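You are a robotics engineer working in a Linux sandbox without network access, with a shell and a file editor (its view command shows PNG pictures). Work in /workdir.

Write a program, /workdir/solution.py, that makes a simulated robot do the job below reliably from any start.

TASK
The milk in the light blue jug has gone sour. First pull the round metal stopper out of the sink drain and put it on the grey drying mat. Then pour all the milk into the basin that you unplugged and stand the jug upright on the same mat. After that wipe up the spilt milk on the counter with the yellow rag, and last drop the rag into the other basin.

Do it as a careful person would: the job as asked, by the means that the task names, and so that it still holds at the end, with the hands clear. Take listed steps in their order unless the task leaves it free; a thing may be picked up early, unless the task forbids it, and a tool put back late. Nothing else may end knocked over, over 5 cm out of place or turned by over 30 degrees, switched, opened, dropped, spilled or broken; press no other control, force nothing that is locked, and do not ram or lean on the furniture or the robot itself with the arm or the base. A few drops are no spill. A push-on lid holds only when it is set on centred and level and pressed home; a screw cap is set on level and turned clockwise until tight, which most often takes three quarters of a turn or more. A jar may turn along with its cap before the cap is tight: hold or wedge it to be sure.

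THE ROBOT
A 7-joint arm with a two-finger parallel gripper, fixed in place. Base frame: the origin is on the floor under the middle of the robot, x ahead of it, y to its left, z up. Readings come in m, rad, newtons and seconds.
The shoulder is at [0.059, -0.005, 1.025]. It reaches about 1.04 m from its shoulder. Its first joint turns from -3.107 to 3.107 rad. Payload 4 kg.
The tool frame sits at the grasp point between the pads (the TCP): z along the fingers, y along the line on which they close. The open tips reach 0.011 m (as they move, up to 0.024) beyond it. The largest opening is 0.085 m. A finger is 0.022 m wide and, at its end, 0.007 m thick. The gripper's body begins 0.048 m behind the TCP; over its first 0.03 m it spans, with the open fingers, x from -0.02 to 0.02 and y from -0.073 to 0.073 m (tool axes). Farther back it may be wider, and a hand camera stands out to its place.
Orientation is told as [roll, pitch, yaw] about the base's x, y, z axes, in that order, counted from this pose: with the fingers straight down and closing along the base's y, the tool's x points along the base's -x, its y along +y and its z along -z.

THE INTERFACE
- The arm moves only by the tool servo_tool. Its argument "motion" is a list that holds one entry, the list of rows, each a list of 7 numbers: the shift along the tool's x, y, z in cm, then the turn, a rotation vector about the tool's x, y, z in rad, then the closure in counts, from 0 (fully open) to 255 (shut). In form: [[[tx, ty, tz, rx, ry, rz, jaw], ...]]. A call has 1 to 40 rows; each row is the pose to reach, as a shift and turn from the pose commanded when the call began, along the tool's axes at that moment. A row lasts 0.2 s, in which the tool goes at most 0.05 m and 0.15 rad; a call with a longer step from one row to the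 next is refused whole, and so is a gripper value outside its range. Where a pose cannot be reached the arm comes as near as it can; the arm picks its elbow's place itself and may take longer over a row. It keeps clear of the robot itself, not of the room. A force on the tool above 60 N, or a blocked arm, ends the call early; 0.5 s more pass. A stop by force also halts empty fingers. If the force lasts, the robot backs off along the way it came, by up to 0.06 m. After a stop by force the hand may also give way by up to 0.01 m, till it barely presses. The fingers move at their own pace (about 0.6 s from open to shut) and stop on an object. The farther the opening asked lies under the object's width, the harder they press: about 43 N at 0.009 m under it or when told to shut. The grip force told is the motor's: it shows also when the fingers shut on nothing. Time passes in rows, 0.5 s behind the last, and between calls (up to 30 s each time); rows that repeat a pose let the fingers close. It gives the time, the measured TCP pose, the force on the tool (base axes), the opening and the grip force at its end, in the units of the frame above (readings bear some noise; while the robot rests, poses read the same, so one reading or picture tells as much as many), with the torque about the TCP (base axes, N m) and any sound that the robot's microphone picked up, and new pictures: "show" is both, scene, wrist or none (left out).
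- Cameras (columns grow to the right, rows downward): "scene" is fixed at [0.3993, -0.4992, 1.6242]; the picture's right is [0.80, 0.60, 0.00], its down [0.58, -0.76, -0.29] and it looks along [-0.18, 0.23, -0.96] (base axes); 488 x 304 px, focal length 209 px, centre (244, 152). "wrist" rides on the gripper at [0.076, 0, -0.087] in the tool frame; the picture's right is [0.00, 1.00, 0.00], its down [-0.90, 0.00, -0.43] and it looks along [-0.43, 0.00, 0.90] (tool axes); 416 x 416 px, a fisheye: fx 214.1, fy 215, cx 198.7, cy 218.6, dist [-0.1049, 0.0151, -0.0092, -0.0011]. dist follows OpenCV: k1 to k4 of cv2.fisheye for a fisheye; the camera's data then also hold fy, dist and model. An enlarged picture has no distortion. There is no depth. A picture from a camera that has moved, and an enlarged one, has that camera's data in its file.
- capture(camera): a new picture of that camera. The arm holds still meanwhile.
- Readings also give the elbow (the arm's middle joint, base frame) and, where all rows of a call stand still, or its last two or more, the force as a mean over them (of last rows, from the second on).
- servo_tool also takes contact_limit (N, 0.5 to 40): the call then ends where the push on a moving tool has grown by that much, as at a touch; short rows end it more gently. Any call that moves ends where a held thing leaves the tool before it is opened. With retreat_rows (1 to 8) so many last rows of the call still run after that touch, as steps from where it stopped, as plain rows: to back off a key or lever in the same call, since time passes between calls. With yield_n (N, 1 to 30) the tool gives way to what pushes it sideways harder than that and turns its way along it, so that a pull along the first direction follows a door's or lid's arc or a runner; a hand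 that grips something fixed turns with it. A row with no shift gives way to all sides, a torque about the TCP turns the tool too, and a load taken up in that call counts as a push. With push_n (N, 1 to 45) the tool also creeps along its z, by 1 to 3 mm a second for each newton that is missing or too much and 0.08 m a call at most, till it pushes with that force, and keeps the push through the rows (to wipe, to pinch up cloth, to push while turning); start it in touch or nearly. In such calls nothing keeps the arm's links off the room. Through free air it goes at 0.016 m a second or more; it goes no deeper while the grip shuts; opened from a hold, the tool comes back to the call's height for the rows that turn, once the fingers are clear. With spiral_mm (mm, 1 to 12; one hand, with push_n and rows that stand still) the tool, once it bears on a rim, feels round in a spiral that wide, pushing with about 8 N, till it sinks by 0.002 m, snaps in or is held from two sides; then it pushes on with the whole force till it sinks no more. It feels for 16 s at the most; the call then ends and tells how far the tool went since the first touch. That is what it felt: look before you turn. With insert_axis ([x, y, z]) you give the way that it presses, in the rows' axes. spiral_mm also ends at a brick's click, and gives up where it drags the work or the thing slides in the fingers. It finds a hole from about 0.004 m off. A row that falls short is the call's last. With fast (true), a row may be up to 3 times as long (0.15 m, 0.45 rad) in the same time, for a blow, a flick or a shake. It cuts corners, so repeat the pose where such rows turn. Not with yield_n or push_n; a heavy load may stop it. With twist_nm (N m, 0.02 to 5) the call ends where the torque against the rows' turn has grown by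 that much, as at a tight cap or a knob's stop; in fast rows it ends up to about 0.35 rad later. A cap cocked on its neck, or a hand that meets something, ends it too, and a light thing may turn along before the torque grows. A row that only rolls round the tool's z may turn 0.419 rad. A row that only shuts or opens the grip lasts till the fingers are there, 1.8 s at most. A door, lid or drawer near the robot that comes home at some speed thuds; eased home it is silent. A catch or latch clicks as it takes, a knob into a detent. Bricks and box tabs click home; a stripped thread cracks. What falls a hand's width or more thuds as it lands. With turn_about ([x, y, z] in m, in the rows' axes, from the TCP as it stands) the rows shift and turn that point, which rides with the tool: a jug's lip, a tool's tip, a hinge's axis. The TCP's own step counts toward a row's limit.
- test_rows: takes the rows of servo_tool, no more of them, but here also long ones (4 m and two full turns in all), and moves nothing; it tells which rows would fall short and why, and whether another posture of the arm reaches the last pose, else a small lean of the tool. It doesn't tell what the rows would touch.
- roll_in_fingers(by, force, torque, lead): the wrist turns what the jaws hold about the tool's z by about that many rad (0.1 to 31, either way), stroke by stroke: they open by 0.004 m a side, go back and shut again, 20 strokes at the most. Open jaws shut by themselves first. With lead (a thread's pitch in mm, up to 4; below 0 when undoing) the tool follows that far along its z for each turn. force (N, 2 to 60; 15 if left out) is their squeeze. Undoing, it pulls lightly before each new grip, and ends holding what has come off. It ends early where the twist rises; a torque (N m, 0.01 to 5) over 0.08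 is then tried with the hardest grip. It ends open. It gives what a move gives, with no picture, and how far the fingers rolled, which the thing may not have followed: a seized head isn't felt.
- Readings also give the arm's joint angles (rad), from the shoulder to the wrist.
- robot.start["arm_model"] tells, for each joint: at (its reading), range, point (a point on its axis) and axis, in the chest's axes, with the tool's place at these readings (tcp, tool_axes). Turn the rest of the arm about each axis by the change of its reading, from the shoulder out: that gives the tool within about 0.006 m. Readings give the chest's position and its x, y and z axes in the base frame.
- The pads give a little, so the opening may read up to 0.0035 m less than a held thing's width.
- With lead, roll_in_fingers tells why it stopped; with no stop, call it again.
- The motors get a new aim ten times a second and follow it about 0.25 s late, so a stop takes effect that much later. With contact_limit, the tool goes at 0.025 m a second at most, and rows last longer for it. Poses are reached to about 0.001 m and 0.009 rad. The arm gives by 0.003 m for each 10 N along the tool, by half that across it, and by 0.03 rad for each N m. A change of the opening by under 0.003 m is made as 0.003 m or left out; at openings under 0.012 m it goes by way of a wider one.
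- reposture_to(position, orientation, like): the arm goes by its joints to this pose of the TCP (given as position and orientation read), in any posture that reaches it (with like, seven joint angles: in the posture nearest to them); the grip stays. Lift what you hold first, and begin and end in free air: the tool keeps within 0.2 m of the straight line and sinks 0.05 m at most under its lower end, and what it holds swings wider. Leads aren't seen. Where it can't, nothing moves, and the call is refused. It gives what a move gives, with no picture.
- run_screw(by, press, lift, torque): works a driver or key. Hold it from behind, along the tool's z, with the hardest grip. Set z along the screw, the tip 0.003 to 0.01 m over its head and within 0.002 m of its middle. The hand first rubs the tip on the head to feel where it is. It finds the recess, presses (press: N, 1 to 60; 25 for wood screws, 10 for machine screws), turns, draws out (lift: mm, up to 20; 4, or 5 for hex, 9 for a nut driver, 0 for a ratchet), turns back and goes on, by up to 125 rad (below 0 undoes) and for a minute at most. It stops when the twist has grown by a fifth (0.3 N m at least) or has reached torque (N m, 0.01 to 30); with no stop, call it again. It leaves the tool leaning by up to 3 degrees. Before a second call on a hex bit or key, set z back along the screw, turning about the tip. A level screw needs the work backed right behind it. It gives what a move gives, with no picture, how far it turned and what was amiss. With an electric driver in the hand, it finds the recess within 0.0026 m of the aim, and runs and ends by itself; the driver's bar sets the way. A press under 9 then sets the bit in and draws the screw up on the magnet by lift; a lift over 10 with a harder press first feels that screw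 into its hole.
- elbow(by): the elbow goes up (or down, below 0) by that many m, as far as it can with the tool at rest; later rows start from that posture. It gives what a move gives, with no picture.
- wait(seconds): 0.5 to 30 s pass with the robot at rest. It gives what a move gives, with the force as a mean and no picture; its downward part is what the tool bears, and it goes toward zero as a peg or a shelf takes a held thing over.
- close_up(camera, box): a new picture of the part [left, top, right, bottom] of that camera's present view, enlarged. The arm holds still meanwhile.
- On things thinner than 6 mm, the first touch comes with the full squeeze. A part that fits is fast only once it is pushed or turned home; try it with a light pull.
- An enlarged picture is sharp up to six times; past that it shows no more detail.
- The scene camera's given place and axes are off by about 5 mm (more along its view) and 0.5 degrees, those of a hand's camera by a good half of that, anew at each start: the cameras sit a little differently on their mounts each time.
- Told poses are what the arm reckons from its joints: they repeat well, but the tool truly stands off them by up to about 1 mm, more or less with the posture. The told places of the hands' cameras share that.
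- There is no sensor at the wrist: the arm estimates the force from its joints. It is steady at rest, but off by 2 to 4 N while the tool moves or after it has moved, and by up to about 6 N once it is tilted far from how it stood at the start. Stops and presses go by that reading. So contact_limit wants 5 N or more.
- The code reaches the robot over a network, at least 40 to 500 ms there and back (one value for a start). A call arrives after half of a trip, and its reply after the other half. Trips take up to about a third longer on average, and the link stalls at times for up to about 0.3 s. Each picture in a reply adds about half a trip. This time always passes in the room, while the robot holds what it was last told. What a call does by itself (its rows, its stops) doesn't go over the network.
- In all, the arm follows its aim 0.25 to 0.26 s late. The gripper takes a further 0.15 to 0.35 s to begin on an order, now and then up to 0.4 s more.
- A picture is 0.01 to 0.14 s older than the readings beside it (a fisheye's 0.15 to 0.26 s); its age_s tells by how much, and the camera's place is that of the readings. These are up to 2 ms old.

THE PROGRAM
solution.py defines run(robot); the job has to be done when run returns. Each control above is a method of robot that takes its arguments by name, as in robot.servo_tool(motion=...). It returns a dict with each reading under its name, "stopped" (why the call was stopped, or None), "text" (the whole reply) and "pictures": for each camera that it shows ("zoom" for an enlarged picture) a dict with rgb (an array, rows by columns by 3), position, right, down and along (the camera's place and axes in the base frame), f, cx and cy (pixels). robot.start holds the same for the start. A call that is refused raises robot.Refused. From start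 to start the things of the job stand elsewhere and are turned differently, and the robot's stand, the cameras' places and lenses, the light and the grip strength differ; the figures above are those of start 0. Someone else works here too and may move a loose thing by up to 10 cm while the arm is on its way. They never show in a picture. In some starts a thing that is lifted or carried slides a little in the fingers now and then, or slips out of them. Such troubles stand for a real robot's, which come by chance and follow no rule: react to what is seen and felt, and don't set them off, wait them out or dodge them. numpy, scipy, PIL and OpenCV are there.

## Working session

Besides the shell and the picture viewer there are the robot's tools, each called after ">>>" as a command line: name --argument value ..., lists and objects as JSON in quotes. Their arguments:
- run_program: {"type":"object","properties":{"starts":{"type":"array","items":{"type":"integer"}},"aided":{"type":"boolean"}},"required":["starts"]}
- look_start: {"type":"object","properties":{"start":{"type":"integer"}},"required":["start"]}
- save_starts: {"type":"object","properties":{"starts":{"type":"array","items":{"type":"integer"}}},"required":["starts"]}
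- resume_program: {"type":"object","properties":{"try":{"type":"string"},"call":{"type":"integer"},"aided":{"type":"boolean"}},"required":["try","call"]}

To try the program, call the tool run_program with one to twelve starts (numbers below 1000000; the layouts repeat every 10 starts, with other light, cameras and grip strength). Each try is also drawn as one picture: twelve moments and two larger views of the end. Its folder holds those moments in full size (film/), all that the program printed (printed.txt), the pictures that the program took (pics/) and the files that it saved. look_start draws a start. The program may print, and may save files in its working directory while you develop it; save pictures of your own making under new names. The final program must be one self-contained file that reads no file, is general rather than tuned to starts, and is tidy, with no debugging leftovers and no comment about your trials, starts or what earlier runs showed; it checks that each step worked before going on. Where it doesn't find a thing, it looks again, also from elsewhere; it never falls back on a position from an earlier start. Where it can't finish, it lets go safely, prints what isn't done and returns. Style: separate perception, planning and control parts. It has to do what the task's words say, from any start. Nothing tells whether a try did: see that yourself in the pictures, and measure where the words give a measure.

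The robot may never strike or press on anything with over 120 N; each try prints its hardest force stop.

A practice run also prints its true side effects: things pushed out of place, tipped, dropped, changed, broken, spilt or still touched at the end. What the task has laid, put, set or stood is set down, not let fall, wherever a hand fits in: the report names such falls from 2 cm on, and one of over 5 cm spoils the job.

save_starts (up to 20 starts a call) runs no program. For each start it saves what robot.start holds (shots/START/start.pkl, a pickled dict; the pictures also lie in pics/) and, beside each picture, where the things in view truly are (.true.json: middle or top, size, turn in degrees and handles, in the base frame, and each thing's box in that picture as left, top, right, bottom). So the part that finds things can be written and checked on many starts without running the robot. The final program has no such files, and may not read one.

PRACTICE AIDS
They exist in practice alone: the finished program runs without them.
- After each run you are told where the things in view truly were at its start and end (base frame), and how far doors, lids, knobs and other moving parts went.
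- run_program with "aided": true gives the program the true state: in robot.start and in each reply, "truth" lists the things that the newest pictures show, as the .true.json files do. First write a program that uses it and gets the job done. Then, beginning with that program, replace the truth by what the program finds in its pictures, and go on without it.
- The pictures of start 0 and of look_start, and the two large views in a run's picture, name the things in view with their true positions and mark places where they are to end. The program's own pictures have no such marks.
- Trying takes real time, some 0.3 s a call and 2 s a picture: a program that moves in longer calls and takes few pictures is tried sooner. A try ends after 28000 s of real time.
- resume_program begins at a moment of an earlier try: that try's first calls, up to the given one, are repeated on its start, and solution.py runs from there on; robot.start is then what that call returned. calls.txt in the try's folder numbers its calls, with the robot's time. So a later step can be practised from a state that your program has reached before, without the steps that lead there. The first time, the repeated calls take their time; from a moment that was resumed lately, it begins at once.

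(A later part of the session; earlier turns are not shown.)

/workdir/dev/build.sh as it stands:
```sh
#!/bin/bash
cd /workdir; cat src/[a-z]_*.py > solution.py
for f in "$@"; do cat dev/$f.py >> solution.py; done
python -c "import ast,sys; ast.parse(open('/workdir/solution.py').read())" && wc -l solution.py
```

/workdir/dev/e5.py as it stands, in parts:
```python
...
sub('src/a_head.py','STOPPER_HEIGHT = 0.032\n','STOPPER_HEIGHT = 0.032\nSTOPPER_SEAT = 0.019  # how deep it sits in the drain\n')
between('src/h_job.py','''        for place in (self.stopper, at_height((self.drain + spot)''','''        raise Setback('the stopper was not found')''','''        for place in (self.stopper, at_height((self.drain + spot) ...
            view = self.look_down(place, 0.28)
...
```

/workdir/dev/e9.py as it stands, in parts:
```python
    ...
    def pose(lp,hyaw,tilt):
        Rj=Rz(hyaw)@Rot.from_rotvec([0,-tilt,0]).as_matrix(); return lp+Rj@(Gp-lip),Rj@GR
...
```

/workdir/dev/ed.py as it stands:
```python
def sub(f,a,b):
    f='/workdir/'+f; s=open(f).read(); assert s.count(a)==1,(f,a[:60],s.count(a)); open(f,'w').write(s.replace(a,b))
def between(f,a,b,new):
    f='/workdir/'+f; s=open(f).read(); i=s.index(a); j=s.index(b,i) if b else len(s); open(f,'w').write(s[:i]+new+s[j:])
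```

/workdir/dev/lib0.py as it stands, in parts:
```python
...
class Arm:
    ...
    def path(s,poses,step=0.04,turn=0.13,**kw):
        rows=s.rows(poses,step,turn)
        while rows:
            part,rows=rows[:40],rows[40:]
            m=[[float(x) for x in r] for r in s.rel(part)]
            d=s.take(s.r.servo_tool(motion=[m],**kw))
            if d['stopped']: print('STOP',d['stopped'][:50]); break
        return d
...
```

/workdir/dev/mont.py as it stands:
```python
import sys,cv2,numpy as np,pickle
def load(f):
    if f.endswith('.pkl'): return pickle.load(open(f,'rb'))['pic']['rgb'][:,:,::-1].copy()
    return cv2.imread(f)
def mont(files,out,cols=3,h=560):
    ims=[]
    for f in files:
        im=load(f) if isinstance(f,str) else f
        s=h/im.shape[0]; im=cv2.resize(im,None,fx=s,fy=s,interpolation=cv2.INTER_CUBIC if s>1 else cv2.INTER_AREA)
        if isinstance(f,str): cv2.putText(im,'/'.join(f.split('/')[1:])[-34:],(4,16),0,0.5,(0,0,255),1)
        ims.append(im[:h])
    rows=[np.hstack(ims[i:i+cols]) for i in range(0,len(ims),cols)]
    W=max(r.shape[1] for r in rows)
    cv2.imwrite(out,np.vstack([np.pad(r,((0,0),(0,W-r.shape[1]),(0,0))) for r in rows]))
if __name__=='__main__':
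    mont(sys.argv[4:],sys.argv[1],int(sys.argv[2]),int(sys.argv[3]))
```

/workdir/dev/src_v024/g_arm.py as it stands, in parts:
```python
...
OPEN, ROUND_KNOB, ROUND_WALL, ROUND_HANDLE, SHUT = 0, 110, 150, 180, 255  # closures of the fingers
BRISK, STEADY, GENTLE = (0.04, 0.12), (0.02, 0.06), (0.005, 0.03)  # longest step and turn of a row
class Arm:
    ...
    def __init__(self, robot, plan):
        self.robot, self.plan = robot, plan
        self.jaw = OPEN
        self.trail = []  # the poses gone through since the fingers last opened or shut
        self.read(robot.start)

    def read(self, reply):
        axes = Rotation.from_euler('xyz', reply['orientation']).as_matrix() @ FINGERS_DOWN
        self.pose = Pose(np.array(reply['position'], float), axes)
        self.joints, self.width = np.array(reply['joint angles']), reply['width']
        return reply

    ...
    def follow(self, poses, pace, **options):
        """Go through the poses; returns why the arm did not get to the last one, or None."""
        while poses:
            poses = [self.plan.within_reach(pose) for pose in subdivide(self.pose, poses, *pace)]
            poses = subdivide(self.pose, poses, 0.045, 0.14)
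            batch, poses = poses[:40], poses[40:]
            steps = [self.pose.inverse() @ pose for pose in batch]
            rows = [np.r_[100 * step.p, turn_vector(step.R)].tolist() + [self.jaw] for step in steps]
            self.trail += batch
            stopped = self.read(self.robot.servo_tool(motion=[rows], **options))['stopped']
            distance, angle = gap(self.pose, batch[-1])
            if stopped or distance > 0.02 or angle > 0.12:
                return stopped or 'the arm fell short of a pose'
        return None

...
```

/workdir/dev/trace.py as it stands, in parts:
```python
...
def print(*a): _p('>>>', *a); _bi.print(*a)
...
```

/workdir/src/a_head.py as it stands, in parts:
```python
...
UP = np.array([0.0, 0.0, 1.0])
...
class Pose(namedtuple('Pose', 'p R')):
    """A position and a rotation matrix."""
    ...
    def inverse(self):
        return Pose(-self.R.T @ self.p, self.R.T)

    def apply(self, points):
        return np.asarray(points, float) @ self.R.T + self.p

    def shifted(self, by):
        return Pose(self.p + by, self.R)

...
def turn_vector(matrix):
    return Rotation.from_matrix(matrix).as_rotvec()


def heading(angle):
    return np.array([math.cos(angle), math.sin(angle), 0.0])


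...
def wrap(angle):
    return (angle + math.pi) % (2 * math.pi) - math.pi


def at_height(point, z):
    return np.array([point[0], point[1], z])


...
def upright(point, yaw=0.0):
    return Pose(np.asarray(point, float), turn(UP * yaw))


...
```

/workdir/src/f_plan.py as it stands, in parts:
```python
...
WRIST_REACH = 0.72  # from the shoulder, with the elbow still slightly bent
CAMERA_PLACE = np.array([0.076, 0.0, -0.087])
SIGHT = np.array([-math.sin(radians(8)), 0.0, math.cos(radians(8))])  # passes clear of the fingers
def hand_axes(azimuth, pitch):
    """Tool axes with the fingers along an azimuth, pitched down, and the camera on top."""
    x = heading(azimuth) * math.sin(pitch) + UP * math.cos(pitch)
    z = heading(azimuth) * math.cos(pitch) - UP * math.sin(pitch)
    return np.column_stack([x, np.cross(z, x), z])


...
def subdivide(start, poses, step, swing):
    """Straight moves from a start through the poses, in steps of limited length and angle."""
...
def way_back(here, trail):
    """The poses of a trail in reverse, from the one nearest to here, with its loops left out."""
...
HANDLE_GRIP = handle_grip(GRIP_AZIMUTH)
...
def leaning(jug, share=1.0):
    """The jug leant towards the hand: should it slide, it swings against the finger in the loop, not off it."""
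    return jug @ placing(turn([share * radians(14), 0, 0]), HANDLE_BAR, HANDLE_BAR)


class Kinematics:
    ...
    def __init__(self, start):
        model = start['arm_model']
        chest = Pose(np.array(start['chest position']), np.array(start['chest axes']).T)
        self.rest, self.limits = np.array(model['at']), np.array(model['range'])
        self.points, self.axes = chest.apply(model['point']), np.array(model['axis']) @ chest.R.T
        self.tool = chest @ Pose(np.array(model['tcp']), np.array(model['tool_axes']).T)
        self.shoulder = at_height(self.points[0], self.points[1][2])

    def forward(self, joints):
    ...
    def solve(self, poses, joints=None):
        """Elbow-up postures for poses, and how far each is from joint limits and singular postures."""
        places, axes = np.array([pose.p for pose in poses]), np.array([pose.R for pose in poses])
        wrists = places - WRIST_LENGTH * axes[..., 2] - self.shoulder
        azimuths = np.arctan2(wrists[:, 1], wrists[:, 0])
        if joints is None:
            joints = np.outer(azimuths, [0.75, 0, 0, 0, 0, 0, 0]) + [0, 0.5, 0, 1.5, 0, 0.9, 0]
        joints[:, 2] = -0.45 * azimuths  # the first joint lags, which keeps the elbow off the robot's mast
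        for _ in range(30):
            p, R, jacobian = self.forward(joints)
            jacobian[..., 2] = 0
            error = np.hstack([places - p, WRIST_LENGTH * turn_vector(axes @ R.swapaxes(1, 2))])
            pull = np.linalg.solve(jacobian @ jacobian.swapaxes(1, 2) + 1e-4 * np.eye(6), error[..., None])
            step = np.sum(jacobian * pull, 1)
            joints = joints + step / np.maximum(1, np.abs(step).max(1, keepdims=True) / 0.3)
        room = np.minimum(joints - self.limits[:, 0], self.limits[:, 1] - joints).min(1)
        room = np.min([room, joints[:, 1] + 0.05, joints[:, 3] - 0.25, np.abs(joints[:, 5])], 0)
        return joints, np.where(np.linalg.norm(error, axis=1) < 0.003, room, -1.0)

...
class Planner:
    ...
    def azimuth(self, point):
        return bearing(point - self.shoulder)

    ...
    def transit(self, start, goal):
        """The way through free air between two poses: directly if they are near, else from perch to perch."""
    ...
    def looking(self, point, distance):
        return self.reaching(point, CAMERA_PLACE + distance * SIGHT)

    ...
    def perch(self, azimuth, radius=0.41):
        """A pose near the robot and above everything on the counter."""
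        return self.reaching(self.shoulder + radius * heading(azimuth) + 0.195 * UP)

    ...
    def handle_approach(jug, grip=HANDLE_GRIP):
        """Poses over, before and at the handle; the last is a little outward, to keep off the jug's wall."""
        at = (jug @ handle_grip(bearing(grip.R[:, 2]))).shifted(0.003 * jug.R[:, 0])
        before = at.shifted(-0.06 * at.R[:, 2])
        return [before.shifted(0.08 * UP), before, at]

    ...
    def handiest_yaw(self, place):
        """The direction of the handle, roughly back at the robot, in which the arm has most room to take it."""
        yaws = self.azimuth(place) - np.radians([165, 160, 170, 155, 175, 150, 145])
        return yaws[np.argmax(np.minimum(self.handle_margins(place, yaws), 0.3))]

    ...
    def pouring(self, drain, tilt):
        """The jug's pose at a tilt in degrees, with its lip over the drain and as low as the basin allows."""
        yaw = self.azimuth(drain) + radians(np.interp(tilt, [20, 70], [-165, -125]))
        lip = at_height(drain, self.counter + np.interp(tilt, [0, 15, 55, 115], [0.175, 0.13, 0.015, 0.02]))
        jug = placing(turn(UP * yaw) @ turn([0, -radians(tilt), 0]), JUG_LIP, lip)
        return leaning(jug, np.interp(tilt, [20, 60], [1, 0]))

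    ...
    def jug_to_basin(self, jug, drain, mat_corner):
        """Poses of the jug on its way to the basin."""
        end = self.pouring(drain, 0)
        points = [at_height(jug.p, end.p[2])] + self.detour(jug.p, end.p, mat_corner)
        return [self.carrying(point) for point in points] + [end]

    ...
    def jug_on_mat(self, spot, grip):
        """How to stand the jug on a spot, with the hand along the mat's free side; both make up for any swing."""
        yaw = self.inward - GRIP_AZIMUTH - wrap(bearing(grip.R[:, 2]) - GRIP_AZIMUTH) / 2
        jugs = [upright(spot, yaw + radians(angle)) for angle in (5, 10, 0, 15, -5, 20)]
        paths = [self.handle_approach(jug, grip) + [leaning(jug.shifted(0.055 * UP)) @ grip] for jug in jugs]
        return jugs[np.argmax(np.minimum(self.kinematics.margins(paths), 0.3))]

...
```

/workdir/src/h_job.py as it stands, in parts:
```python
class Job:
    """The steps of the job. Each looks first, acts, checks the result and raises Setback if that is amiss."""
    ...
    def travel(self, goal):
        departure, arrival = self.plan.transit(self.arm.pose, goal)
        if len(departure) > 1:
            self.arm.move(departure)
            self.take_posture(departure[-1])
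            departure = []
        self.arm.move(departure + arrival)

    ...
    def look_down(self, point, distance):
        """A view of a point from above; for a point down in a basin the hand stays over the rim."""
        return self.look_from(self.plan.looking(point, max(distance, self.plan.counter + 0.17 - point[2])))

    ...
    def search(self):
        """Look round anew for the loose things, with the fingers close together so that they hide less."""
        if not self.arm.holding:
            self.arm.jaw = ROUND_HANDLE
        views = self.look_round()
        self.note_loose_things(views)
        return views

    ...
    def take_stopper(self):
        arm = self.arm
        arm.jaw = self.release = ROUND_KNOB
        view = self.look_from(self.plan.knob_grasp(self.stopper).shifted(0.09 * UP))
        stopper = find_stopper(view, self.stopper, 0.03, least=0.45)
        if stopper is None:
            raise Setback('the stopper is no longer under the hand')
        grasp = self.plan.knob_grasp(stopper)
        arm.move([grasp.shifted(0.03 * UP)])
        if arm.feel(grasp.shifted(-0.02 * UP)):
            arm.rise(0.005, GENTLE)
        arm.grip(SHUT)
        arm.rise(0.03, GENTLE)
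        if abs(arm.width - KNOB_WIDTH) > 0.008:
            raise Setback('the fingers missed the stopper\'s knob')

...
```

```bash
cd /workdir; grep -n -m1 -B12 -A8 'fell short' runs/038_start59/log.txt | cut -c1-190; for s in 90212 57 56; do echo; echo $s; sed -n '/# take_jug/,/# locate_jug/p' runs/038_start$s/log.txt | grep -E 'HELD|grip|pour|put_jug|mv' | tail -24 | sed -E 's/F \[[^]]*\] //' | cut -c1-150; done
```

```text
83-    mv  [0.2163, 0.3758, 1.065] F [0.9, 0.5, 2.5] w 0.0348 q [0.49, 0.39, -1.0, 1.5, 0.33, 1.43, 1.55] 
84-    mv {'contact_limit': 8} [0.217, 0.3753, 1.0194] F [0.8, -0.4, 3.5] w 0.0348 q [0.5, 0.42, -0.98, 1.61, 0.36, 1.3, 1.52] 
85-    grip 255  [0.2156, 0.3768, 1.0208] F [-0.9, -0.3, 4.8] w 0.0077 g 27.0 
86-    mv  [0.1839, 0.4145, 1.0205] F [0.9, 1.4, 3.1] w 0.0079 q [0.88, 0.39, -0.59, 1.53, 0.24, 1.3, 0.04] 
87-    grip 150  [0.1842, 0.413, 1.0184] F [0.8, -0.3, 1.1] w 0.0348 g 0.3 
88-    mv  [0.1834, 0.4125, 1.0887] F [0.3, 0.8, 0.0] w 0.0348 q [0.87, 0.35, -0.6, 1.35, 0.2, 1.51, 0.08] 
89-# locate_jug t 165.3
90-    mv  [0.2038, 0.3658, 1.1327] F [0.7, 0.3, 0.5] w 0.0348 q [0.77, 0.19, -0.53, 1.4, 0.1, 1.53, -0.09] 
91-   look 17
92-  jugfit [0.2221 0.4172 0.9155] yaw -76.6 tilt 0.0 q 1.00 
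93-  full True
94-# take_jug t 168.5
95:    mv  [0.1693, 0.3459, 1.0959] F [0.4, -1.0, 1.2] w 0.0247 q [1.13, 0.44, -1.28, 2.11, 1.22, 1.86, -2.51] the arm fell short of a pose
96->>> Setback: the arm fell short of a pose
97-# get_clear t 176.0
98-    grip 180  [0.1691, 0.3462, 1.0958] F [0.2, -0.9, 1.2] w 0.0247 g 0.0 
99-    mv  [0.1502, 0.3394, 1.1051] F [1.9, -0.8, 0.7] w 0.0247 q [1.15, 0.52, -1.42, 2.08, 1.19, 2.02, -2.57] the arm fell short of a pose
100-# locate_jug t 178.6
101-    mv  [0.1499, 0.3399, 1.1144] F [1.6, -1.8, -0.1] w 0.0247 q [1.13, 0.53, -1.45, 2.06, 1.2, 2.05, -2.54] the arm fell short of a pose
102->>> Setback: the arm fell short of a pose
103-# get_clear t 179.5

90212
    mv  [0.4408, 0.1137, 1.0841] w 0.0244 q [1.34, 0.33, 0.39, 1.98, 1.0, 1.36, -2.26] 
    mv  [0.4402, 0.1158, 1.0028] w 0.0244 q [1.31, 0.5, 0.38, 2.07, 1.01, 1.2, -2.46] 
    mv  [0.442, 0.1188, 1.0034] w 0.0244 q [1.3, 0.52, 0.38, 2.02, 0.96, 1.22, -2.43] 
    mv {'contact_limit': 8} [0.4771, 0.0765, 0.9772] w 0.0244 q [1.21, 0.56, 0.45, 2.09, 1.08, 1.05, -2.5] 
    mv  [0.4794, 0.08, 0.9775] w 0.0244 q [1.21, 0.56, 0.45, 2.09, 1.09, 1.05, -2.49] 
    grip 255  [0.4794, 0.08, 0.9775] w 0.0109 g 20.3 
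    mv  [0.4797, 0.0795, 0.9919] w 0.0109 q [1.21, 0.53, 0.45, 2.08, 1.08, 1.08, -2.45] 
  HELD az 93 pitch 28 [ 0.0733 -0.0102  0.0652] q 0.92
# pour t 159.5
    mv  [0.3504, -0.4084, 1.0281] w 0.0112 q [0.18, 0.85, 0.81, 1.78, 0.91, 1.08, -2.23] 
    mv  [0.4563, -0.485, 1.077] w 0.0109 q [-0.03, 1.01, 0.62, 1.48, 1.29, 1.27, -0.35] 
    mv  [0.3522, -0.4098, 1.0315] w 0.0109 q [0.18, 0.85, 0.82, 1.76, 0.9, 1.09, -2.22] 
# put_jug_on_mat t 191.9
  HELD az 87 pitch 25 [ 0.0727 -0.0122  0.067 ] q 0.76
    mv  [0.6894, -0.2046, 1.0366] w 0.0109 q [0.38, 0.67, 0.54, 1.98, 2.24, 0.76, -2.95] 
  HELD az 84 pitch 24 [ 0.072  -0.0095  0.0644] q 0.88
    mv  [0.6902, -0.2053, 1.0375] w 0.0109 q [0.36, 0.66, 0.51, 1.97, 2.22, 0.76, -2.92] 
    mv  [0.6902, -0.2058, 1.0009] w 0.0109 q [0.24, 0.6, 0.39, 1.89, 1.97, 0.53, -2.57] 
    mv {'contact_limit': 6} [0.6906, -0.2069, 0.9846] w 0.0109 q [0.21, 0.63, 0.35, 1.9, 2.05, 0.56, -2.66] 
    grip 180  [0.6902, -0.207, 0.9833] w 0.0247 g 0.1 
    mv  [0.6941, -0.2115, 0.9831] w 0.0252 q [0.19, 0.63, 0.35, 1.89, 2.06, 0.54, -2.65] 
    mv  [0.6547, -0.1753, 1.086] w 0.0252 q [0.35, 0.38, 0.41, 1.89, 1.57, 0.57, -2.08] 

57
    mv  [0.1923, 0.3869, 1.0831] w 0.0249 q [1.19, 0.31, -0.98, 2.15, 1.34, 1.52, -2.37] 
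    mv  [0.1916, 0.388, 1.0025] w 0.0249 q [1.35, 0.55, -0.87, 2.25, 1.43, 1.6, -2.69] 
    mv  [0.1883, 0.3892, 1.0029] w 0.0249 q [1.36, 0.56, -0.86, 2.22, 1.4, 1.62, -2.69] 
    mv {'contact_limit': 8} [0.238, 0.4085, 0.9759] w 0.0249 q [1.24, 0.63, -0.8, 2.24, 1.57, 1.55, -2.71] 
    mv  [0.2379, 0.4117, 0.9768] w 0.0249 q [1.24, 0.63, -0.8, 2.23, 1.58, 1.55, -2.7] 
    grip 255  [0.2372, 0.4129, 0.9768] w 0.0108 g 42.0 
    mv  [0.2379, 0.4125, 0.992] w 0.0108 q [1.22, 0.59, -0.82, 2.21, 1.54, 1.54, -2.63] 
  HELD az 93 pitch 27 [ 0.0711 -0.0086  0.0638] q 0.85
# pour t 132.2
    mv  [0.4906, -0.0884, 1.0298] w 0.0108 q [0.56, 0.64, 0.07, 1.92, 1.18, 1.5, -2.56] 
    mv  [0.6194, -0.0718, 1.0761] w 0.0108 q [0.49, 0.86, 0.07, 1.67, 1.54, 1.66, -0.54] 
    mv  [0.4902, -0.0875, 1.032] w 0.0108 q [0.56, 0.64, 0.07, 1.92, 1.18, 1.52, -2.56] 
# put_jug_on_mat t 165.2
  HELD az 94 pitch 28 [ 0.0734 -0.0121  0.066 ] q 0.74
    mv  [0.5596, 0.2694, 1.0346] w 0.0108 q [0.87, 0.56, -0.16, 2.13, 1.94, 1.24, -2.67] 
  HELD az 92 pitch 26 [ 0.0716 -0.0085  0.0633] q 0.83
    mv  [0.5611, 0.2697, 1.0336] w 0.0108 q [0.86, 0.56, -0.16, 2.13, 1.94, 1.24, -2.67] 
    mv  [0.5612, 0.2706, 0.9968] w 0.0108 q [0.76, 0.51, -0.21, 2.06, 1.78, 0.99, -2.48] 
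    mv {'contact_limit': 6} [0.5607, 0.2695, 0.981] w 0.0108 q [0.76, 0.54, -0.21, 2.08, 1.84, 1.0, -2.56] stopped in row 4: the force on the tool cha
    grip 180  [0.5604, 0.2693, 0.9809] w 0.0249 g 0.1 
    mv  [0.56, 0.2664, 0.9809] w 0.0249 q [0.76, 0.54, -0.21, 2.09, 1.84, 1.01, -2.54] 
    mv  [0.5066, 0.27, 1.0871] w 0.0249 q [0.81, 0.27, -0.29, 2.04, 1.51, 1.03, -2.17] 

56
    mv  [0.2841, 0.1753, 1.0844] w 0.0248 q [1.21, 0.39, -0.31, 1.88, 0.76, 1.86, -2.61] 
    mv  [0.2846, 0.1733, 1.0026] w 0.0248 q [1.24, 0.54, -0.29, 2.0, 0.77, 1.68, -2.8] 
    mv  [0.2851, 0.1771, 1.0035] w 0.0248 q [1.23, 0.55, -0.28, 1.96, 0.75, 1.69, -2.8] 
    mv {'contact_limit': 8} [0.3178, 0.1345, 0.9767] w 0.0248 q [1.15, 0.55, -0.24, 2.11, 0.84, 1.54, -2.84] 
    mv  [0.3198, 0.136, 0.9775] w 0.0248 q [1.15, 0.55, -0.24, 2.1, 0.84, 1.54, -2.83] 
    grip 255  [0.32, 0.1363, 0.9775] w 0.0108 g 41.2 
    mv  [0.3203, 0.136, 0.9921] w 0.0108 q [1.14, 0.51, -0.25, 2.09, 0.83, 1.57, -2.78] 
  HELD az 94 pitch 26 [ 0.0712 -0.0078  0.0633] q 0.80
# pour t 194.3
    mv  [0.28, -0.337, 1.0323] w 0.0108 q [0.06, 0.62, 0.4, 2.03, 1.06, 1.36, -2.53] 
    mv  [0.3852, -0.4173, 1.0776] w 0.0108 q [-0.08, 0.83, 0.33, 1.79, 1.41, 1.52, -0.57] 
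    mv  [0.2803, -0.3366, 1.0325] w 0.0108 q [0.06, 0.62, 0.39, 2.03, 1.07, 1.37, -2.56] 
# put_jug_on_mat t 227.1
  HELD az 95 pitch 26 [ 0.0726 -0.0083  0.0673] q 0.80
    mv  [0.5685, -0.2398, 1.0358] w 0.0108 q [0.15, 0.51, 0.23, 2.28, 2.21, 1.04, -2.91] 
  HELD az 94 pitch 24 [ 0.0713 -0.0044  0.0643] q 0.84
    mv  [0.567, -0.2395, 1.0349] w 0.0108 q [0.15, 0.51, 0.23, 2.28, 2.21, 1.05, -2.91] 
    mv  [0.5681, -0.241, 0.9972] w 0.0108 q [0.08, 0.43, 0.22, 2.2, 2.1, 0.71, -2.71] 
    mv {'contact_limit': 6} [0.5676, -0.2408, 0.9832] w 0.0108 q [0.05, 0.47, 0.19, 2.23, 2.17, 0.76, -2.82] stopped in row 4: the force on the tool c
    grip 180  [0.5676, -0.2408, 0.9833] w 0.0248 g 0.0 
    mv  [0.5664, -0.2418, 0.9815] w 0.0248 q [0.06, 0.48, 0.2, 2.23, 2.15, 0.76, -2.79] 
    mv  [0.5303, -0.202, 1.0863] w 0.0248 q [0.2, 0.15, 0.19, 2.19, 1.66, 0.75, -2.22] 
```

```bash
cd /workdir; for r in 023_start59 019_start39 023_start57; do echo $r; grep -A9 '# take_jug' runs/$r/log.txt | head -12 | sed -E 's/F \[[^]]*\] //' | cut -c1-150; done; sed -n 100,135p runs/038_start59/log.txt | sed -E 's/F \[[^]]*\] //' | cut -c1-130 | grep mv | head; grep -n '# take_jug' -B3 runs/038_start59/log.txt | head -3; sed -n 68,82p runs/038_start59/calls.txt; ls runs | grep -E 'start[0-9]*9$'
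```

```text
023_start59
# take_jug t 169.2
    mv  [0.1793, 0.3248, 1.0864] w 0.0252 q [1.06, 0.38, -1.27, 2.1, 1.14, 1.78, -2.5] 
   look 18
  jugfit [0.2236 0.4129 0.9172] yaw -81.7 tilt 0.0 q 0.88 err [1.2 1.1 2.2] yaw -0.7 truetilt 0
    mv  [0.1786, 0.3247, 1.0062] w 0.0252 q [1.32, 0.52, -1.0, 2.23, 1.18, 1.69, -2.77] 
   look 19
  jugfit [0.2259 0.4152 0.9148] yaw -83.1 tilt 0.0 q 0.87 err [-0.8  3.8 -0.2] yaw -2.1 truetilt 0
    mv  [0.1776, 0.3274, 1.0056] w 0.0252 q [1.32, 0.53, -0.99, 2.2, 1.17, 1.7, -2.76] 
    mv {'contact_limit': 8} [0.2293, 0.3389, 0.9769] w 0.0252 q [1.21, 0.58, -0.92, 2.27, 1.33, 1.6, -2.79] 
    mv  [0.2284, 0.3403, 0.9765] w 0.0247 q [1.22, 0.59, -0.92, 2.27, 1.33, 1.6, -2.79] 
019_start39
023_start57
# take_jug t 109.7
    mv  [0.1941, 0.388, 1.0863] w 0.0249 q [1.16, 0.25, -0.94, 2.1, 1.28, 1.43, -2.27] 
   look 14
  jugfit [0.2218 0.483  0.916 ] yaw -71.7 tilt 0.0 q 0.89 err [ 2.4 -0.4  1. ] yaw -0.7 truetilt 0
    mv  [0.1917, 0.388, 1.0059] w 0.0249 q [1.3, 0.47, -0.86, 2.23, 1.39, 1.48, -2.59] 
   look 15
  jugfit [0.2226 0.4837 0.9151] yaw -72.8 tilt 0.0 q 0.90 err [2.  0.5 0.1] yaw -1.8 truetilt 0
    mv  [0.1917, 0.3895, 1.0063] w 0.0249 q [1.3, 0.47, -0.85, 2.2, 1.36, 1.49, -2.57] 
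    mv {'contact_limit': 8} [0.2397, 0.4087, 0.9758] w 0.0249 q [1.22, 0.56, -0.77, 2.22, 1.53, 1.42, -2.61] 
    mv  [0.2384, 0.4115, 0.9761] w 0.0249 q [1.22, 0.56, -0.77, 2.22, 1.54, 1.42, -2.62] 
    mv  [0.1499, 0.3399, 1.1144] w 0.0247 q [1.13, 0.53, -1.45, 2.06, 1.2, 2.05, -2.54] the arm fell short of a pose
    mv  [0.1498, 0.3399, 1.1143] w 0.0247 q [1.13, 0.53, -1.45, 2.06, 1.2, 2.05, -2.54] the arm fell short of a pose
    mv  [0.1498, 0.3399, 1.1143] w 0.0247 q [1.13, 0.53, -1.45, 2.06, 1.2, 2.05, -2.54] the arm fell short of a pose
    mv  [0.1498, 0.3399, 1.1143] w 0.0247 q [1.13, 0.53, -1.45, 2.06, 1.2, 2.05, -2.54] the arm fell short of a pose
    mv  [0.1498, 0.3399, 1.1143] w 0.0247 q [1.13, 0.53, -1.45, 2.06, 1.2, 2.05, -2.54] the arm fell short of a pose
    mv  [0.1499, 0.3399, 1.1143] w 0.0247 q [1.13, 0.53, -1.45, 2.06, 1.2, 2.05, -2.54] the arm fell short of a pose
    mv  [0.1498, 0.3399, 1.1143] w 0.0247 q [1.13, 0.53, -1.45, 2.06, 1.2, 2.05, -2.54] the arm fell short of a pose
91-   look 17
92-  jugfit [0.2221 0.4172 0.9155] yaw -76.6 tilt 0.0 q 1.00 
93-  full True
68 141.7 s capture
69 147.1 s servo_tool
70 148.3 s wait
71 148.6 s capture
72 149.8 s servo_tool
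73 152.3 s servo_tool
74 153.9 s servo_tool
75 162.4 s servo_tool
76 163.7 s servo_tool
77 165.3 s servo_tool
78 167.2 s servo_tool
79 168.5 s wait
80 168.8 s capture
81 176.0 s servo_tool
82 177.0 s servo_tool
012_start29
016_start39
017_start39
018_start39
019_start49
021_start49
023_start59
024_start69
025_start940359
038_start59grep: runs/019_start39/log.txt: No such file or directory
```

```bash
cd /workdir; cat > dev/x10.py <<'EOF'


def rows_of(arm, poses):
    steps = [arm.pose.inverse() @ pose for pose in poses]
    return [np.r_[100 * s.p, turn_vector(s.R)].tolist() + [arm.jaw] for s in steps]
def run(robot):
    job = Job(robot); arm, plan = job.arm, job.plan; arm.jaw = ROUND_HANDLE
    plan.counter, plan.inward = 0.915, 0.0
    place = np.array([0.2221, 0.4172, 0.915]); first = True
    for ang in (145, 150, 155, 160, 165, 170, 175, 180):
        jug = upright(place, plan.azimuth(place) - radians(ang))
        over, before, at = plan.handle_approach(jug)
        dep, arr = plan.transit(arm.pose, over)
        way = [j @ HANDLE_GRIP for j in plan.jug_to_basin(jug.shifted(0.015 * UP), np.array([0.567, -0.13, 0.742]), np.array([0.447, 0.276, 0.935]))]
        poses = dep + arr + [before, at] + way
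        r = robot.test_rows(motion=[rows_of(arm, poses)])
        if first: print(list(r)); first = False
        print(ang, len(dep + arr), len(poses), r['text'][:420])
EOF
dev/build.sh x10
```

```text
1576 solution.py
```

>>> resume_program --try "038_start59" --call 80

```text
start 59: the program ran to its end; ended at 171 s after 8 calls; force stops 0; side effects: none; picture: runs/039_start59/film.png
truly, at the start (base frame, m): sink stopper middle [0.567, -0.13, 0.742], turned 0.0 degrees; drying mat middle [0.555, 0.436, 0.917], turned -1.0 degrees; milk jug middle [0.215, 0.422, 0.975], turned 90.0 degrees; washing-up sink middle [0.567, -0.13, 0.811], turned 0.0 degrees; yellow rag middle [0.474, -0.326, 0.915], its own corners [[0.393, -0.354, 0.884], [0.548, -0.356, 0.881], [0.554, -0.297, 0.896], [0.398, -0.294, 0.894]], 47% lying open; disposer sink middle [0.567, -0.525, 0.824], turned 0.0 degrees
truly, at the end (base frame, m): sink stopper middle [0.447, 0.276, 0.935], turned 34.0 degrees; drying mat middle [0.555, 0.436, 0.917], turned -1.0 degrees; milk jug middle [0.222, 0.405, 0.975], turned -76.0 degrees; washing-up sink middle [0.567, -0.13, 0.811], turned 0.0 degrees; yellow rag middle [0.474, -0.326, 0.915], its own corners [[0.393, -0.354, 0.884], [0.548, -0.356, 0.881], [0.554, -0.297, 0.896], [0.398, -0.294, 0.894]], 47% lying open; disposer sink middle [0.567, -0.525, 0.824], turned 0.0 degrees; glass candle middle [0.11, 0.63, 0.993], turned 0.0 degrees; bamboo dish rack middle [0.568, 0.508, 1.046], turned -1.0 degrees; narrow drawer middle [0.065, 0.483, 0.765], slid to 0.0 (shut 0.0, open 0.42); bamboo cutlery holder middle [0.378, 0.709, 0.99], turned 0.0 degrees
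truly, parts that move: faucet lever turns from 0 (shut) to 28 (open) degrees: -0 at the start, -0 to -0 on the way, -0 at the end; faucet spout turns from -45 (shut) to 45 (open) degrees: 33 at the start, 33 to 33 on the way, 33 at the end; faucet mixer turns from -40 (shut) to 40 (open) degrees: 30 at the start, 30 to 30 on the way, 30 at the end; first sink cabinet door turns from 0 (shut) to 90 (open) degrees: 0 at the start, 0 to 0 on the way, 0 at the end; disposer plate turns from 0 (shut) to 360 (open) degrees: 0 at the start, 0 to 0 on the way, 0 at the end; narrow drawer slides from 0 (shut) to 420 (open) mm: 0 at the start, 0 to 0 on the way, 0 at the end
['stopped', 'text', 'would fall short', 'pictures']
145 14 19 would fall short: row 14, 15, 16, 17 (row 14: the arm would meet the robot's body; short by 0.028 m and 0.0 rad; another posture of the arm reaches the last pose)
150 14 19 would fall short: row 17 (row 17: the arm would meet the robot's body; short by 0.011 m and 0.052 rad; another posture of the arm reaches the last pose)
155 15 20 would fall short: row 18 (row 18: the arm would meet the robot's body; short by 0.006 m and 0.035 rad; another posture of the arm reaches the last pose)
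160 15 20 would fall short: row 18 (row 18: the arm would meet the robot's body; short by 0.004 m and 0.017 rad; another posture of the arm reaches the last pose)
165 16 21 every row is in reach
170 16 21 would fall short: row 19 (row 19: the arm would meet the robot's body; short by 0.004 m and 0.035 rad; another posture of the arm reaches the last pose)
175 17 22 would fall short: row 20 (row 20: the arm would meet the robot's body; short by 0.005 m and 0.035 rad; another posture of the arm reaches the last pose)
180 17 22 would fall short: row 16, 20 (row 16: the arm would meet the robot's body; short by 0.002 m and 0.052 rad; another posture of the arm reaches the last pose)
```

```bash
cd /workdir; ls runs/038_start59/film; F=$(ls runs/038_start59/film/*.png); python dev/mont.py v/a.png 2 520 $(echo "$F" | tail -3) start0/pics/000_scene.png
```

```text
00_0s.png
01_14s.png
02_24s.png
03_37s.png
04_56s.png
05_78s.png
06_100s.png
07_113s.png
08_126s.png
09_147s.png
10_176s.png
11_192s.png
```

View /workdir/v/a.png

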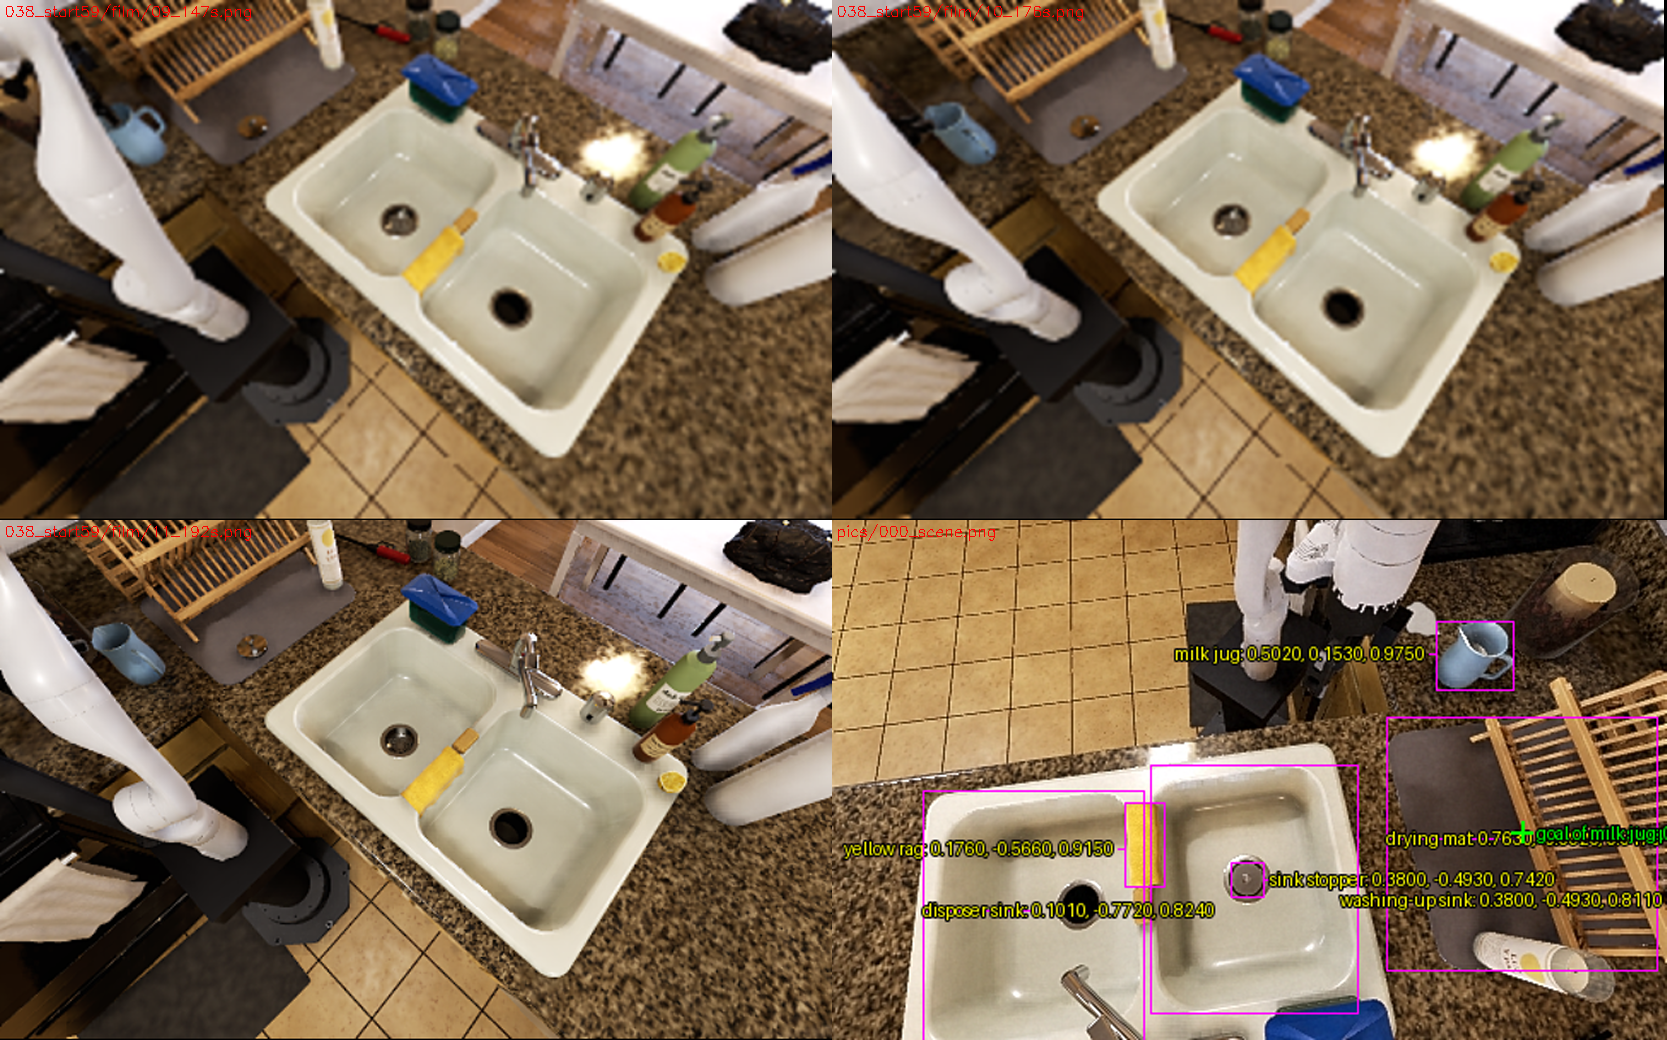

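```bash
cd /workdir; cat > dev/x10.py <<'EOF'


import re
def rows_of(arm, poses):
    steps = [arm.pose.inverse() @ pose for pose in poses]
    return [np.r_[100 * s.p, turn_vector(s.R)].tolist() + [arm.jaw] for s in steps]
def run(robot):
    job = Job(robot); arm, plan = job.arm, job.plan; arm.jaw = ROUND_HANDLE
    first = True
    for psi, pitch, z in ((15, 26, 1.085), (15, 12, 1.03), (0, 12, 1.03), (15, 26, 0.977)):
        out = []
        for y in (0.21, 0.23, 0.25, 0.27, 0.29, 0.32):
            R = hand_axes(radians(psi), radians(pitch))
            xs = 0.03 - 0.005 * np.arange(36)
            poses = [Pose(at_height(np.array([x, y, 0]) + 0.31 * R[:, 2], z), R) for x in xs]
            lead = Pose(at_height(np.array([0.06, 0.33, 0]) + 0.31 * R[:, 2], z), R)
            r = robot.test_rows(motion=[rows_of(arm, [lead] + poses)])
            if first: print(repr(r['would fall short'])[:200]); first = False
            m = re.search(r'\(row (\d+): ([^;]*)', r['text'])
            out.append('%.2f:%s' % (y, '%.3f %s' % (xs[max(0, int(m.group(1)) - 2)], m.group(2)[-12:]) if m else 'ok'))
        print(psi, pitch, z, out)
EOF
dev/build.sh x10
```

```text
1579 solution.py
```

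>>> resume_program --try "038_start59" --call 80

```text
start 59: the program ran to its end; ended at 175 s after 24 calls; force stops 0; side effects: none; picture: runs/040_start59/film.png
truly, at the start (base frame, m): sink stopper middle [0.567, -0.13, 0.742], turned 0.0 degrees; drying mat middle [0.555, 0.436, 0.917], turned -1.0 degrees; milk jug middle [0.215, 0.422, 0.975], turned 90.0 degrees; washing-up sink middle [0.567, -0.13, 0.811], turned 0.0 degrees; yellow rag middle [0.474, -0.326, 0.915], its own corners [[0.393, -0.354, 0.884], [0.548, -0.356, 0.881], [0.554, -0.297, 0.896], [0.398, -0.294, 0.894]], 47% lying open; disposer sink middle [0.567, -0.525, 0.824], turned 0.0 degrees
truly, at the end (base frame, m): sink stopper middle [0.447, 0.276, 0.935], turned 34.0 degrees; drying mat middle [0.555, 0.436, 0.917], turned -1.0 degrees; milk jug middle [0.222, 0.405, 0.975], turned -76.0 degrees; washing-up sink middle [0.567, -0.13, 0.811], turned 0.0 degrees; yellow rag middle [0.474, -0.326, 0.915], its own corners [[0.393, -0.354, 0.884], [0.548, -0.356, 0.881], [0.554, -0.297, 0.896], [0.398, -0.294, 0.894]], 47% lying open; disposer sink middle [0.567, -0.525, 0.824], turned 0.0 degrees; glass candle middle [0.11, 0.63, 0.993], turned 0.0 degrees; bamboo dish rack middle [0.568, 0.508, 1.046], turned -1.0 degrees; narrow drawer middle [0.065, 0.483, 0.765], slid to 0.0 (shut 0.0, open 0.42); bamboo cutlery holder middle [0.378, 0.709, 0.99], turned 0.0 degrees
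truly, parts that move: narrow drawer slides from 0 (shut) to 420 (open) mm: 0 at the start, 0 to 0 on the way, 0 at the end
"row 7, 8, 9, 10, 11, 12, 13, 14, 15, 16, 17, 18, 19, 20, 21, 22, 23, 24, 25, 26, 27, 28, 29, 30, 31, 32, 33, 34, 35, 36, 37 (row 7: the arm would meet the robot's body; short by 0.003 m and 0.0 rad; 
15 26 1.085 ["0.21:0.005 robot's body", "0.23:-0.010 robot's body", "0.25:-0.055 robot's body", '0.27:ok', '0.29:ok', '0.32:ok']
15 12 1.03 ['0.21:0.030 he shoulder)', "0.23:-0.015 robot's body", "0.25:-0.040 robot's body", '0.27:ok', '0.29:ok', '0.32:ok']
0 12 1.03 ['0.21:0.030 he shoulder)', "0.23:-0.005 robot's body", "0.25:-0.040 robot's body", "0.27:-0.140 robot's body", '0.29:ok', '0.32:ok']
15 26 0.977 ["0.21:-0.005 robot's body", "0.23:-0.010 robot's body", "0.25:-0.040 robot's body", '0.27:ok', '0.29:ok', '0.32:ok']
```

```bash
cd /workdir; python - <<'EOF'
import sys; sys.path.insert(0,'dev')
from ed import *
sub('src/f_plan.py','''CAMERA_PLACE =''','''MAST, MAST_DISTANCE = np.array([-0.1, 0.14, 0.0]), 0.125  # in the chest's frame; the wrist cannot come nearer
CAMERA_PLACE =''')
sub('src/f_plan.py','''        self.shoulder = at_height(self.points[0], self.points[1][2])
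''','''        self.shoulder, self.mast = at_height(self.points[0], self.points[1][2]), chest.apply(MAST)
''')
sub('src/f_plan.py','''        """Elbow-up postures for poses, and how far each is from joint limits and singular postures."""''','''        """Elbow-up postures for poses, and how far each is from joint limits, singular postures and the mast."""''')
sub('src/f_plan.py','''        room = np.min([room, joints[:, 1] + 0.05, joints[:, 3] - 0.25, np.abs(joints[:, 5])], 0)
''','''        off_mast = np.linalg.norm((wrists + self.shoulder - self.mast)[:, :2], axis=1) - MAST_DISTANCE
        room = np.min([room, joints[:, 1] + 0.05, joints[:, 3] - 0.25, np.abs(joints[:, 5]), 6 * off_mast], 0)
''')
EOF
dev/build.sh; python dev/k5.py
cat > dev/x10.py <<'EOF'


import re
L={0:((.502,.153),(.38,-.493),-45,(.538,-.084),(.625,-.191)),1:((.239,.554),(.617,.12),0,(.478,.458),(.623,.436)),2:((.549,.107),(.451,-.493),-45,(.644,-.06),(.736,-.165)),
3:((.312,.562),(.717,.02),0,(.536,.424),(.682,.416)),4:((.52,.197),(.451,-.422),-45,(.631,-.126),(.72,-.23)),5:((.224,.686),(.617,.22),0,(.54,.552),(.685,.546)),
6:((.405,.192),(.38,-.422),-45,(.533,-.094),(.623,-.212)),7:((.225,.475),(.617,-.08),0,(.438,.341),(.572,.323)),8:((.276,.624),(.617,.12),0,(.449,.501),(.595,.491)),9:((.215,.422),(.567,-.13),0,(.439,.275),(.579,.265))}
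def rows_of(arm, poses):
    steps = [arm.pose.inverse() @ pose for pose in poses]
    return [np.r_[100 * s.p, turn_vector(s.R)].tolist() + [arm.jaw] for s in steps]
def run(robot):
    job = Job(robot); arm, plan = job.arm, job.plan; arm.jaw = ROUND_HANDLE; G = HANDLE_GRIP
    plan.counter = 0.915
    for k in (0, 2, 4, 6, 1, 3, 5, 7, 8, 9):
        jp, dr, inw, st, sp = L[k]; plan.inward = radians(inw); drain = np.r_[dr, .745]; bad = []; n = 0
        for off, dy in [((0, 0), d) for d in (0, -5, 5)] + [(0.09 * heading(radians(inw + a))[:2], 0) for a in (0, 45, 90, 135, 180)] + [(0.04 * heading(radians(inw - 90))[:2], 0)]:
            place = np.r_[np.add(jp, off), .915]
            if dy == 0: job.look_down(place + 0.1 * UP + 0.06 * UP, 0.21) if False else job.travel(plan.perch(plan.azimuth(place)))
            jug = upright(place, plan.handiest_yaw(place) + radians(dy))
            over, before, at = plan.handle_approach(jug)
            look = plan.looking(place + 0.1 * UP, 0.21)
            dep, arr = plan.transit(look, over)
            way = [j @ G for j in plan.jug_to_basin(jug.shifted(0.015 * UP), drain, np.r_[st, .935])]
            jm = plan.jug_on_mat(np.r_[sp, .919], G)
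            parts = dict(look=[look], go=dep[:1] + dep[1:][::3] + arr[::3] + [over], take=[before, at], carry=subdivide(at, way, 0.12, 0.5), pour=[plan.pouring(drain, t) @ G for t in (20, 55, 85, 115, 55, 20, 0)],
                         mat=[leaning(jm.shifted(0.055 * UP)) @ G, leaning(jm.shifted(0.022 * UP)) @ G, jm @ G], off=plan.handle_approach(jm)[1::-1])
            names = [nm + str(i) for nm, p in parts.items() for i in range(len(p))]; poses = sum(parts.values(), [])
            try: r = robot.test_rows(motion=[rows_of(arm, poses)])
            except robot.Refused as e: bad.append(str(e)[:60]); continue
            m = re.search(r'\(row (\d+): ([^;]*); short by ([\d.]+) m and ([\d.]+)', r['text']); n += 1
            if m: bad.append('%s%+d y%d %s %s %s/%s' % (np.round(100 * np.array(off)).astype(int), dy, np.degrees(wrap(jug.yaw - plan.azimuth(place))), names[int(m.group(1)) - 1], m.group(2)[-14:], m.group(3), m.group(4)))
        print(k, n, bad)
EOF
dev/build.sh x10
```

```text
1560 solution.py
solution.py
0 yaw -160 take 0.32/0.36-0.43 carry 0.15/0.32-0.45 pour 0.47/0.41-0.51 tomat 0.12/0.31-0.45 off 0.19/0.29-0.35
1 yaw -150 take 0.33/0.40-0.45 carry 0.22/0.34-0.43 pour 0.11/0.39-0.50 tomat 0.27/0.42-0.45 off 0.46/0.40-0.45
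2 yaw -160 take 0.36/0.39-0.45 carry 0.30/0.37-0.48 pour 0.48/0.45-0.55 tomat 0.30/0.40-0.48 off 0.38/0.38-0.43
3 yaw -150 take 0.38/0.43-0.47 carry 0.29/0.35-0.50 pour 0.26/0.47-0.57 tomat 0.35/0.44-0.50 off 0.49/0.42-0.47
4 yaw -160 take 0.33/0.39-0.45 carry 0.30/0.37-0.44 pour 0.41/0.40-0.50 tomat 0.28/0.40-0.44 off 0.38/0.38-0.43
5 yaw -150 take 0.37/0.51-0.54 carry 0.20/0.44-0.49 pour 0.09/0.42-0.52 tomat 0.24/0.45-0.57 off 0.72/0.53-0.57
6 yaw -165 take 0.14/0.33-0.41 carry 0.10/0.32-0.40 pour 0.39/0.36-0.47 tomat 0.10/0.31-0.40 off 0.19/0.28-0.35
7 yaw -150 take 0.26/0.34-0.39 carry 0.06/0.30-0.43 pour 0.20/0.39-0.49 tomat 0.33/0.34-0.43 off 0.30/0.32-0.38
8 yaw -150 take 0.37/0.47-0.51 carry 0.20/0.36-0.45 pour 0.11/0.39-0.50 tomat 0.27/0.43-0.48 off 0.54/0.43-0.48
9 yaw -155 take 0.14/0.32-0.39 carry -0.04/0.30-0.40 pour 0.20/0.35-0.46 tomat 0.19/0.30-0.40 off 0.20/0.28-0.34
1591 solution.py
```

>>> resume_program --try "038_start59" --call 80

```text
start 59: the program ran to its end; ended at 320 s after 162 calls; force stops 0; side effects: none; picture: runs/041_start59/film.png
truly, at the start (base frame, m): sink stopper middle [0.567, -0.13, 0.742], turned 0.0 degrees; drying mat middle [0.555, 0.436, 0.917], turned -1.0 degrees; milk jug middle [0.215, 0.422, 0.975], turned 90.0 degrees; washing-up sink middle [0.567, -0.13, 0.811], turned 0.0 degrees; yellow rag middle [0.474, -0.326, 0.915], its own corners [[0.393, -0.354, 0.884], [0.548, -0.356, 0.881], [0.554, -0.297, 0.896], [0.398, -0.294, 0.894]], 47% lying open; disposer sink middle [0.567, -0.525, 0.824], turned 0.0 degrees
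truly, at the end (base frame, m): sink stopper middle [0.447, 0.276, 0.935], turned 34.0 degrees; drying mat middle [0.555, 0.436, 0.917], turned -1.0 degrees; milk jug middle [0.222, 0.405, 0.975], turned -76.0 degrees; washing-up sink middle [0.567, -0.13, 0.811], turned 0.0 degrees; yellow rag middle [0.474, -0.326, 0.915], its own corners [[0.393, -0.354, 0.884], [0.548, -0.356, 0.881], [0.554, -0.297, 0.896], [0.398, -0.294, 0.894]], 47% lying open; disposer sink middle [0.567, -0.525, 0.824], turned 0.0 degrees; glass candle middle [0.11, 0.63, 0.993], turned 0.0 degrees; bamboo dish rack middle [0.568, 0.508, 1.046], turned -1.0 degrees; bamboo cutlery holder middle [0.378, 0.709, 0.99], turned 0.0 degrees
truly, parts that move: narrow drawer slides from 0 (shut) to 420 (open) mm: 0 at the start, 0 to 0 on the way, 0 at the end
0 9 []
2 9 []
4 9 []
6 9 []
1 9 []
3 9 []
5 9 []
7 9 []
8 9 []
9 9 ["[-9  0]+0 y-160 go4 e robot's body 0.028/0.227"]
```

```bash
cd /workdir; python - <<'EOF'
import sys; sys.path.insert(0,'dev')
from ed import *
sub('src/g_arm.py','''        self.read(robot.start)
''','''        self.stalled = False  # whether the last move fell short without touching anything
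        self.read(robot.start)
''')
sub('src/g_arm.py','''            if stopped or distance > 0.02 or angle > 0.12:
''','''            self.stalled = not stopped and (distance > 0.02 or angle > 0.12)
            if stopped or self.stalled:
''')
sub('src/h_job.py','''        arm = self.arm
        if not (keep_rag and arm.holding''','''        arm = self.arm
        if arm.stalled:
            arm.follow(way_back(arm.pose, arm.trail)[:10], STEADY)
        if not (keep_rag and arm.holding''')
EOF
cat > dev/x11.py <<'EOF'


MAST_DISTANCE = -1.0
_gc = Job.get_clear
def _gc2(self, *a, **k):
    global MAST_DISTANCE
    MAST_DISTANCE = 0.125
    _gc(self, *a, **k)
Job.get_clear = _gc2
EOF
dev/build.sh trace x11
```

```text
1657 solution.py
```

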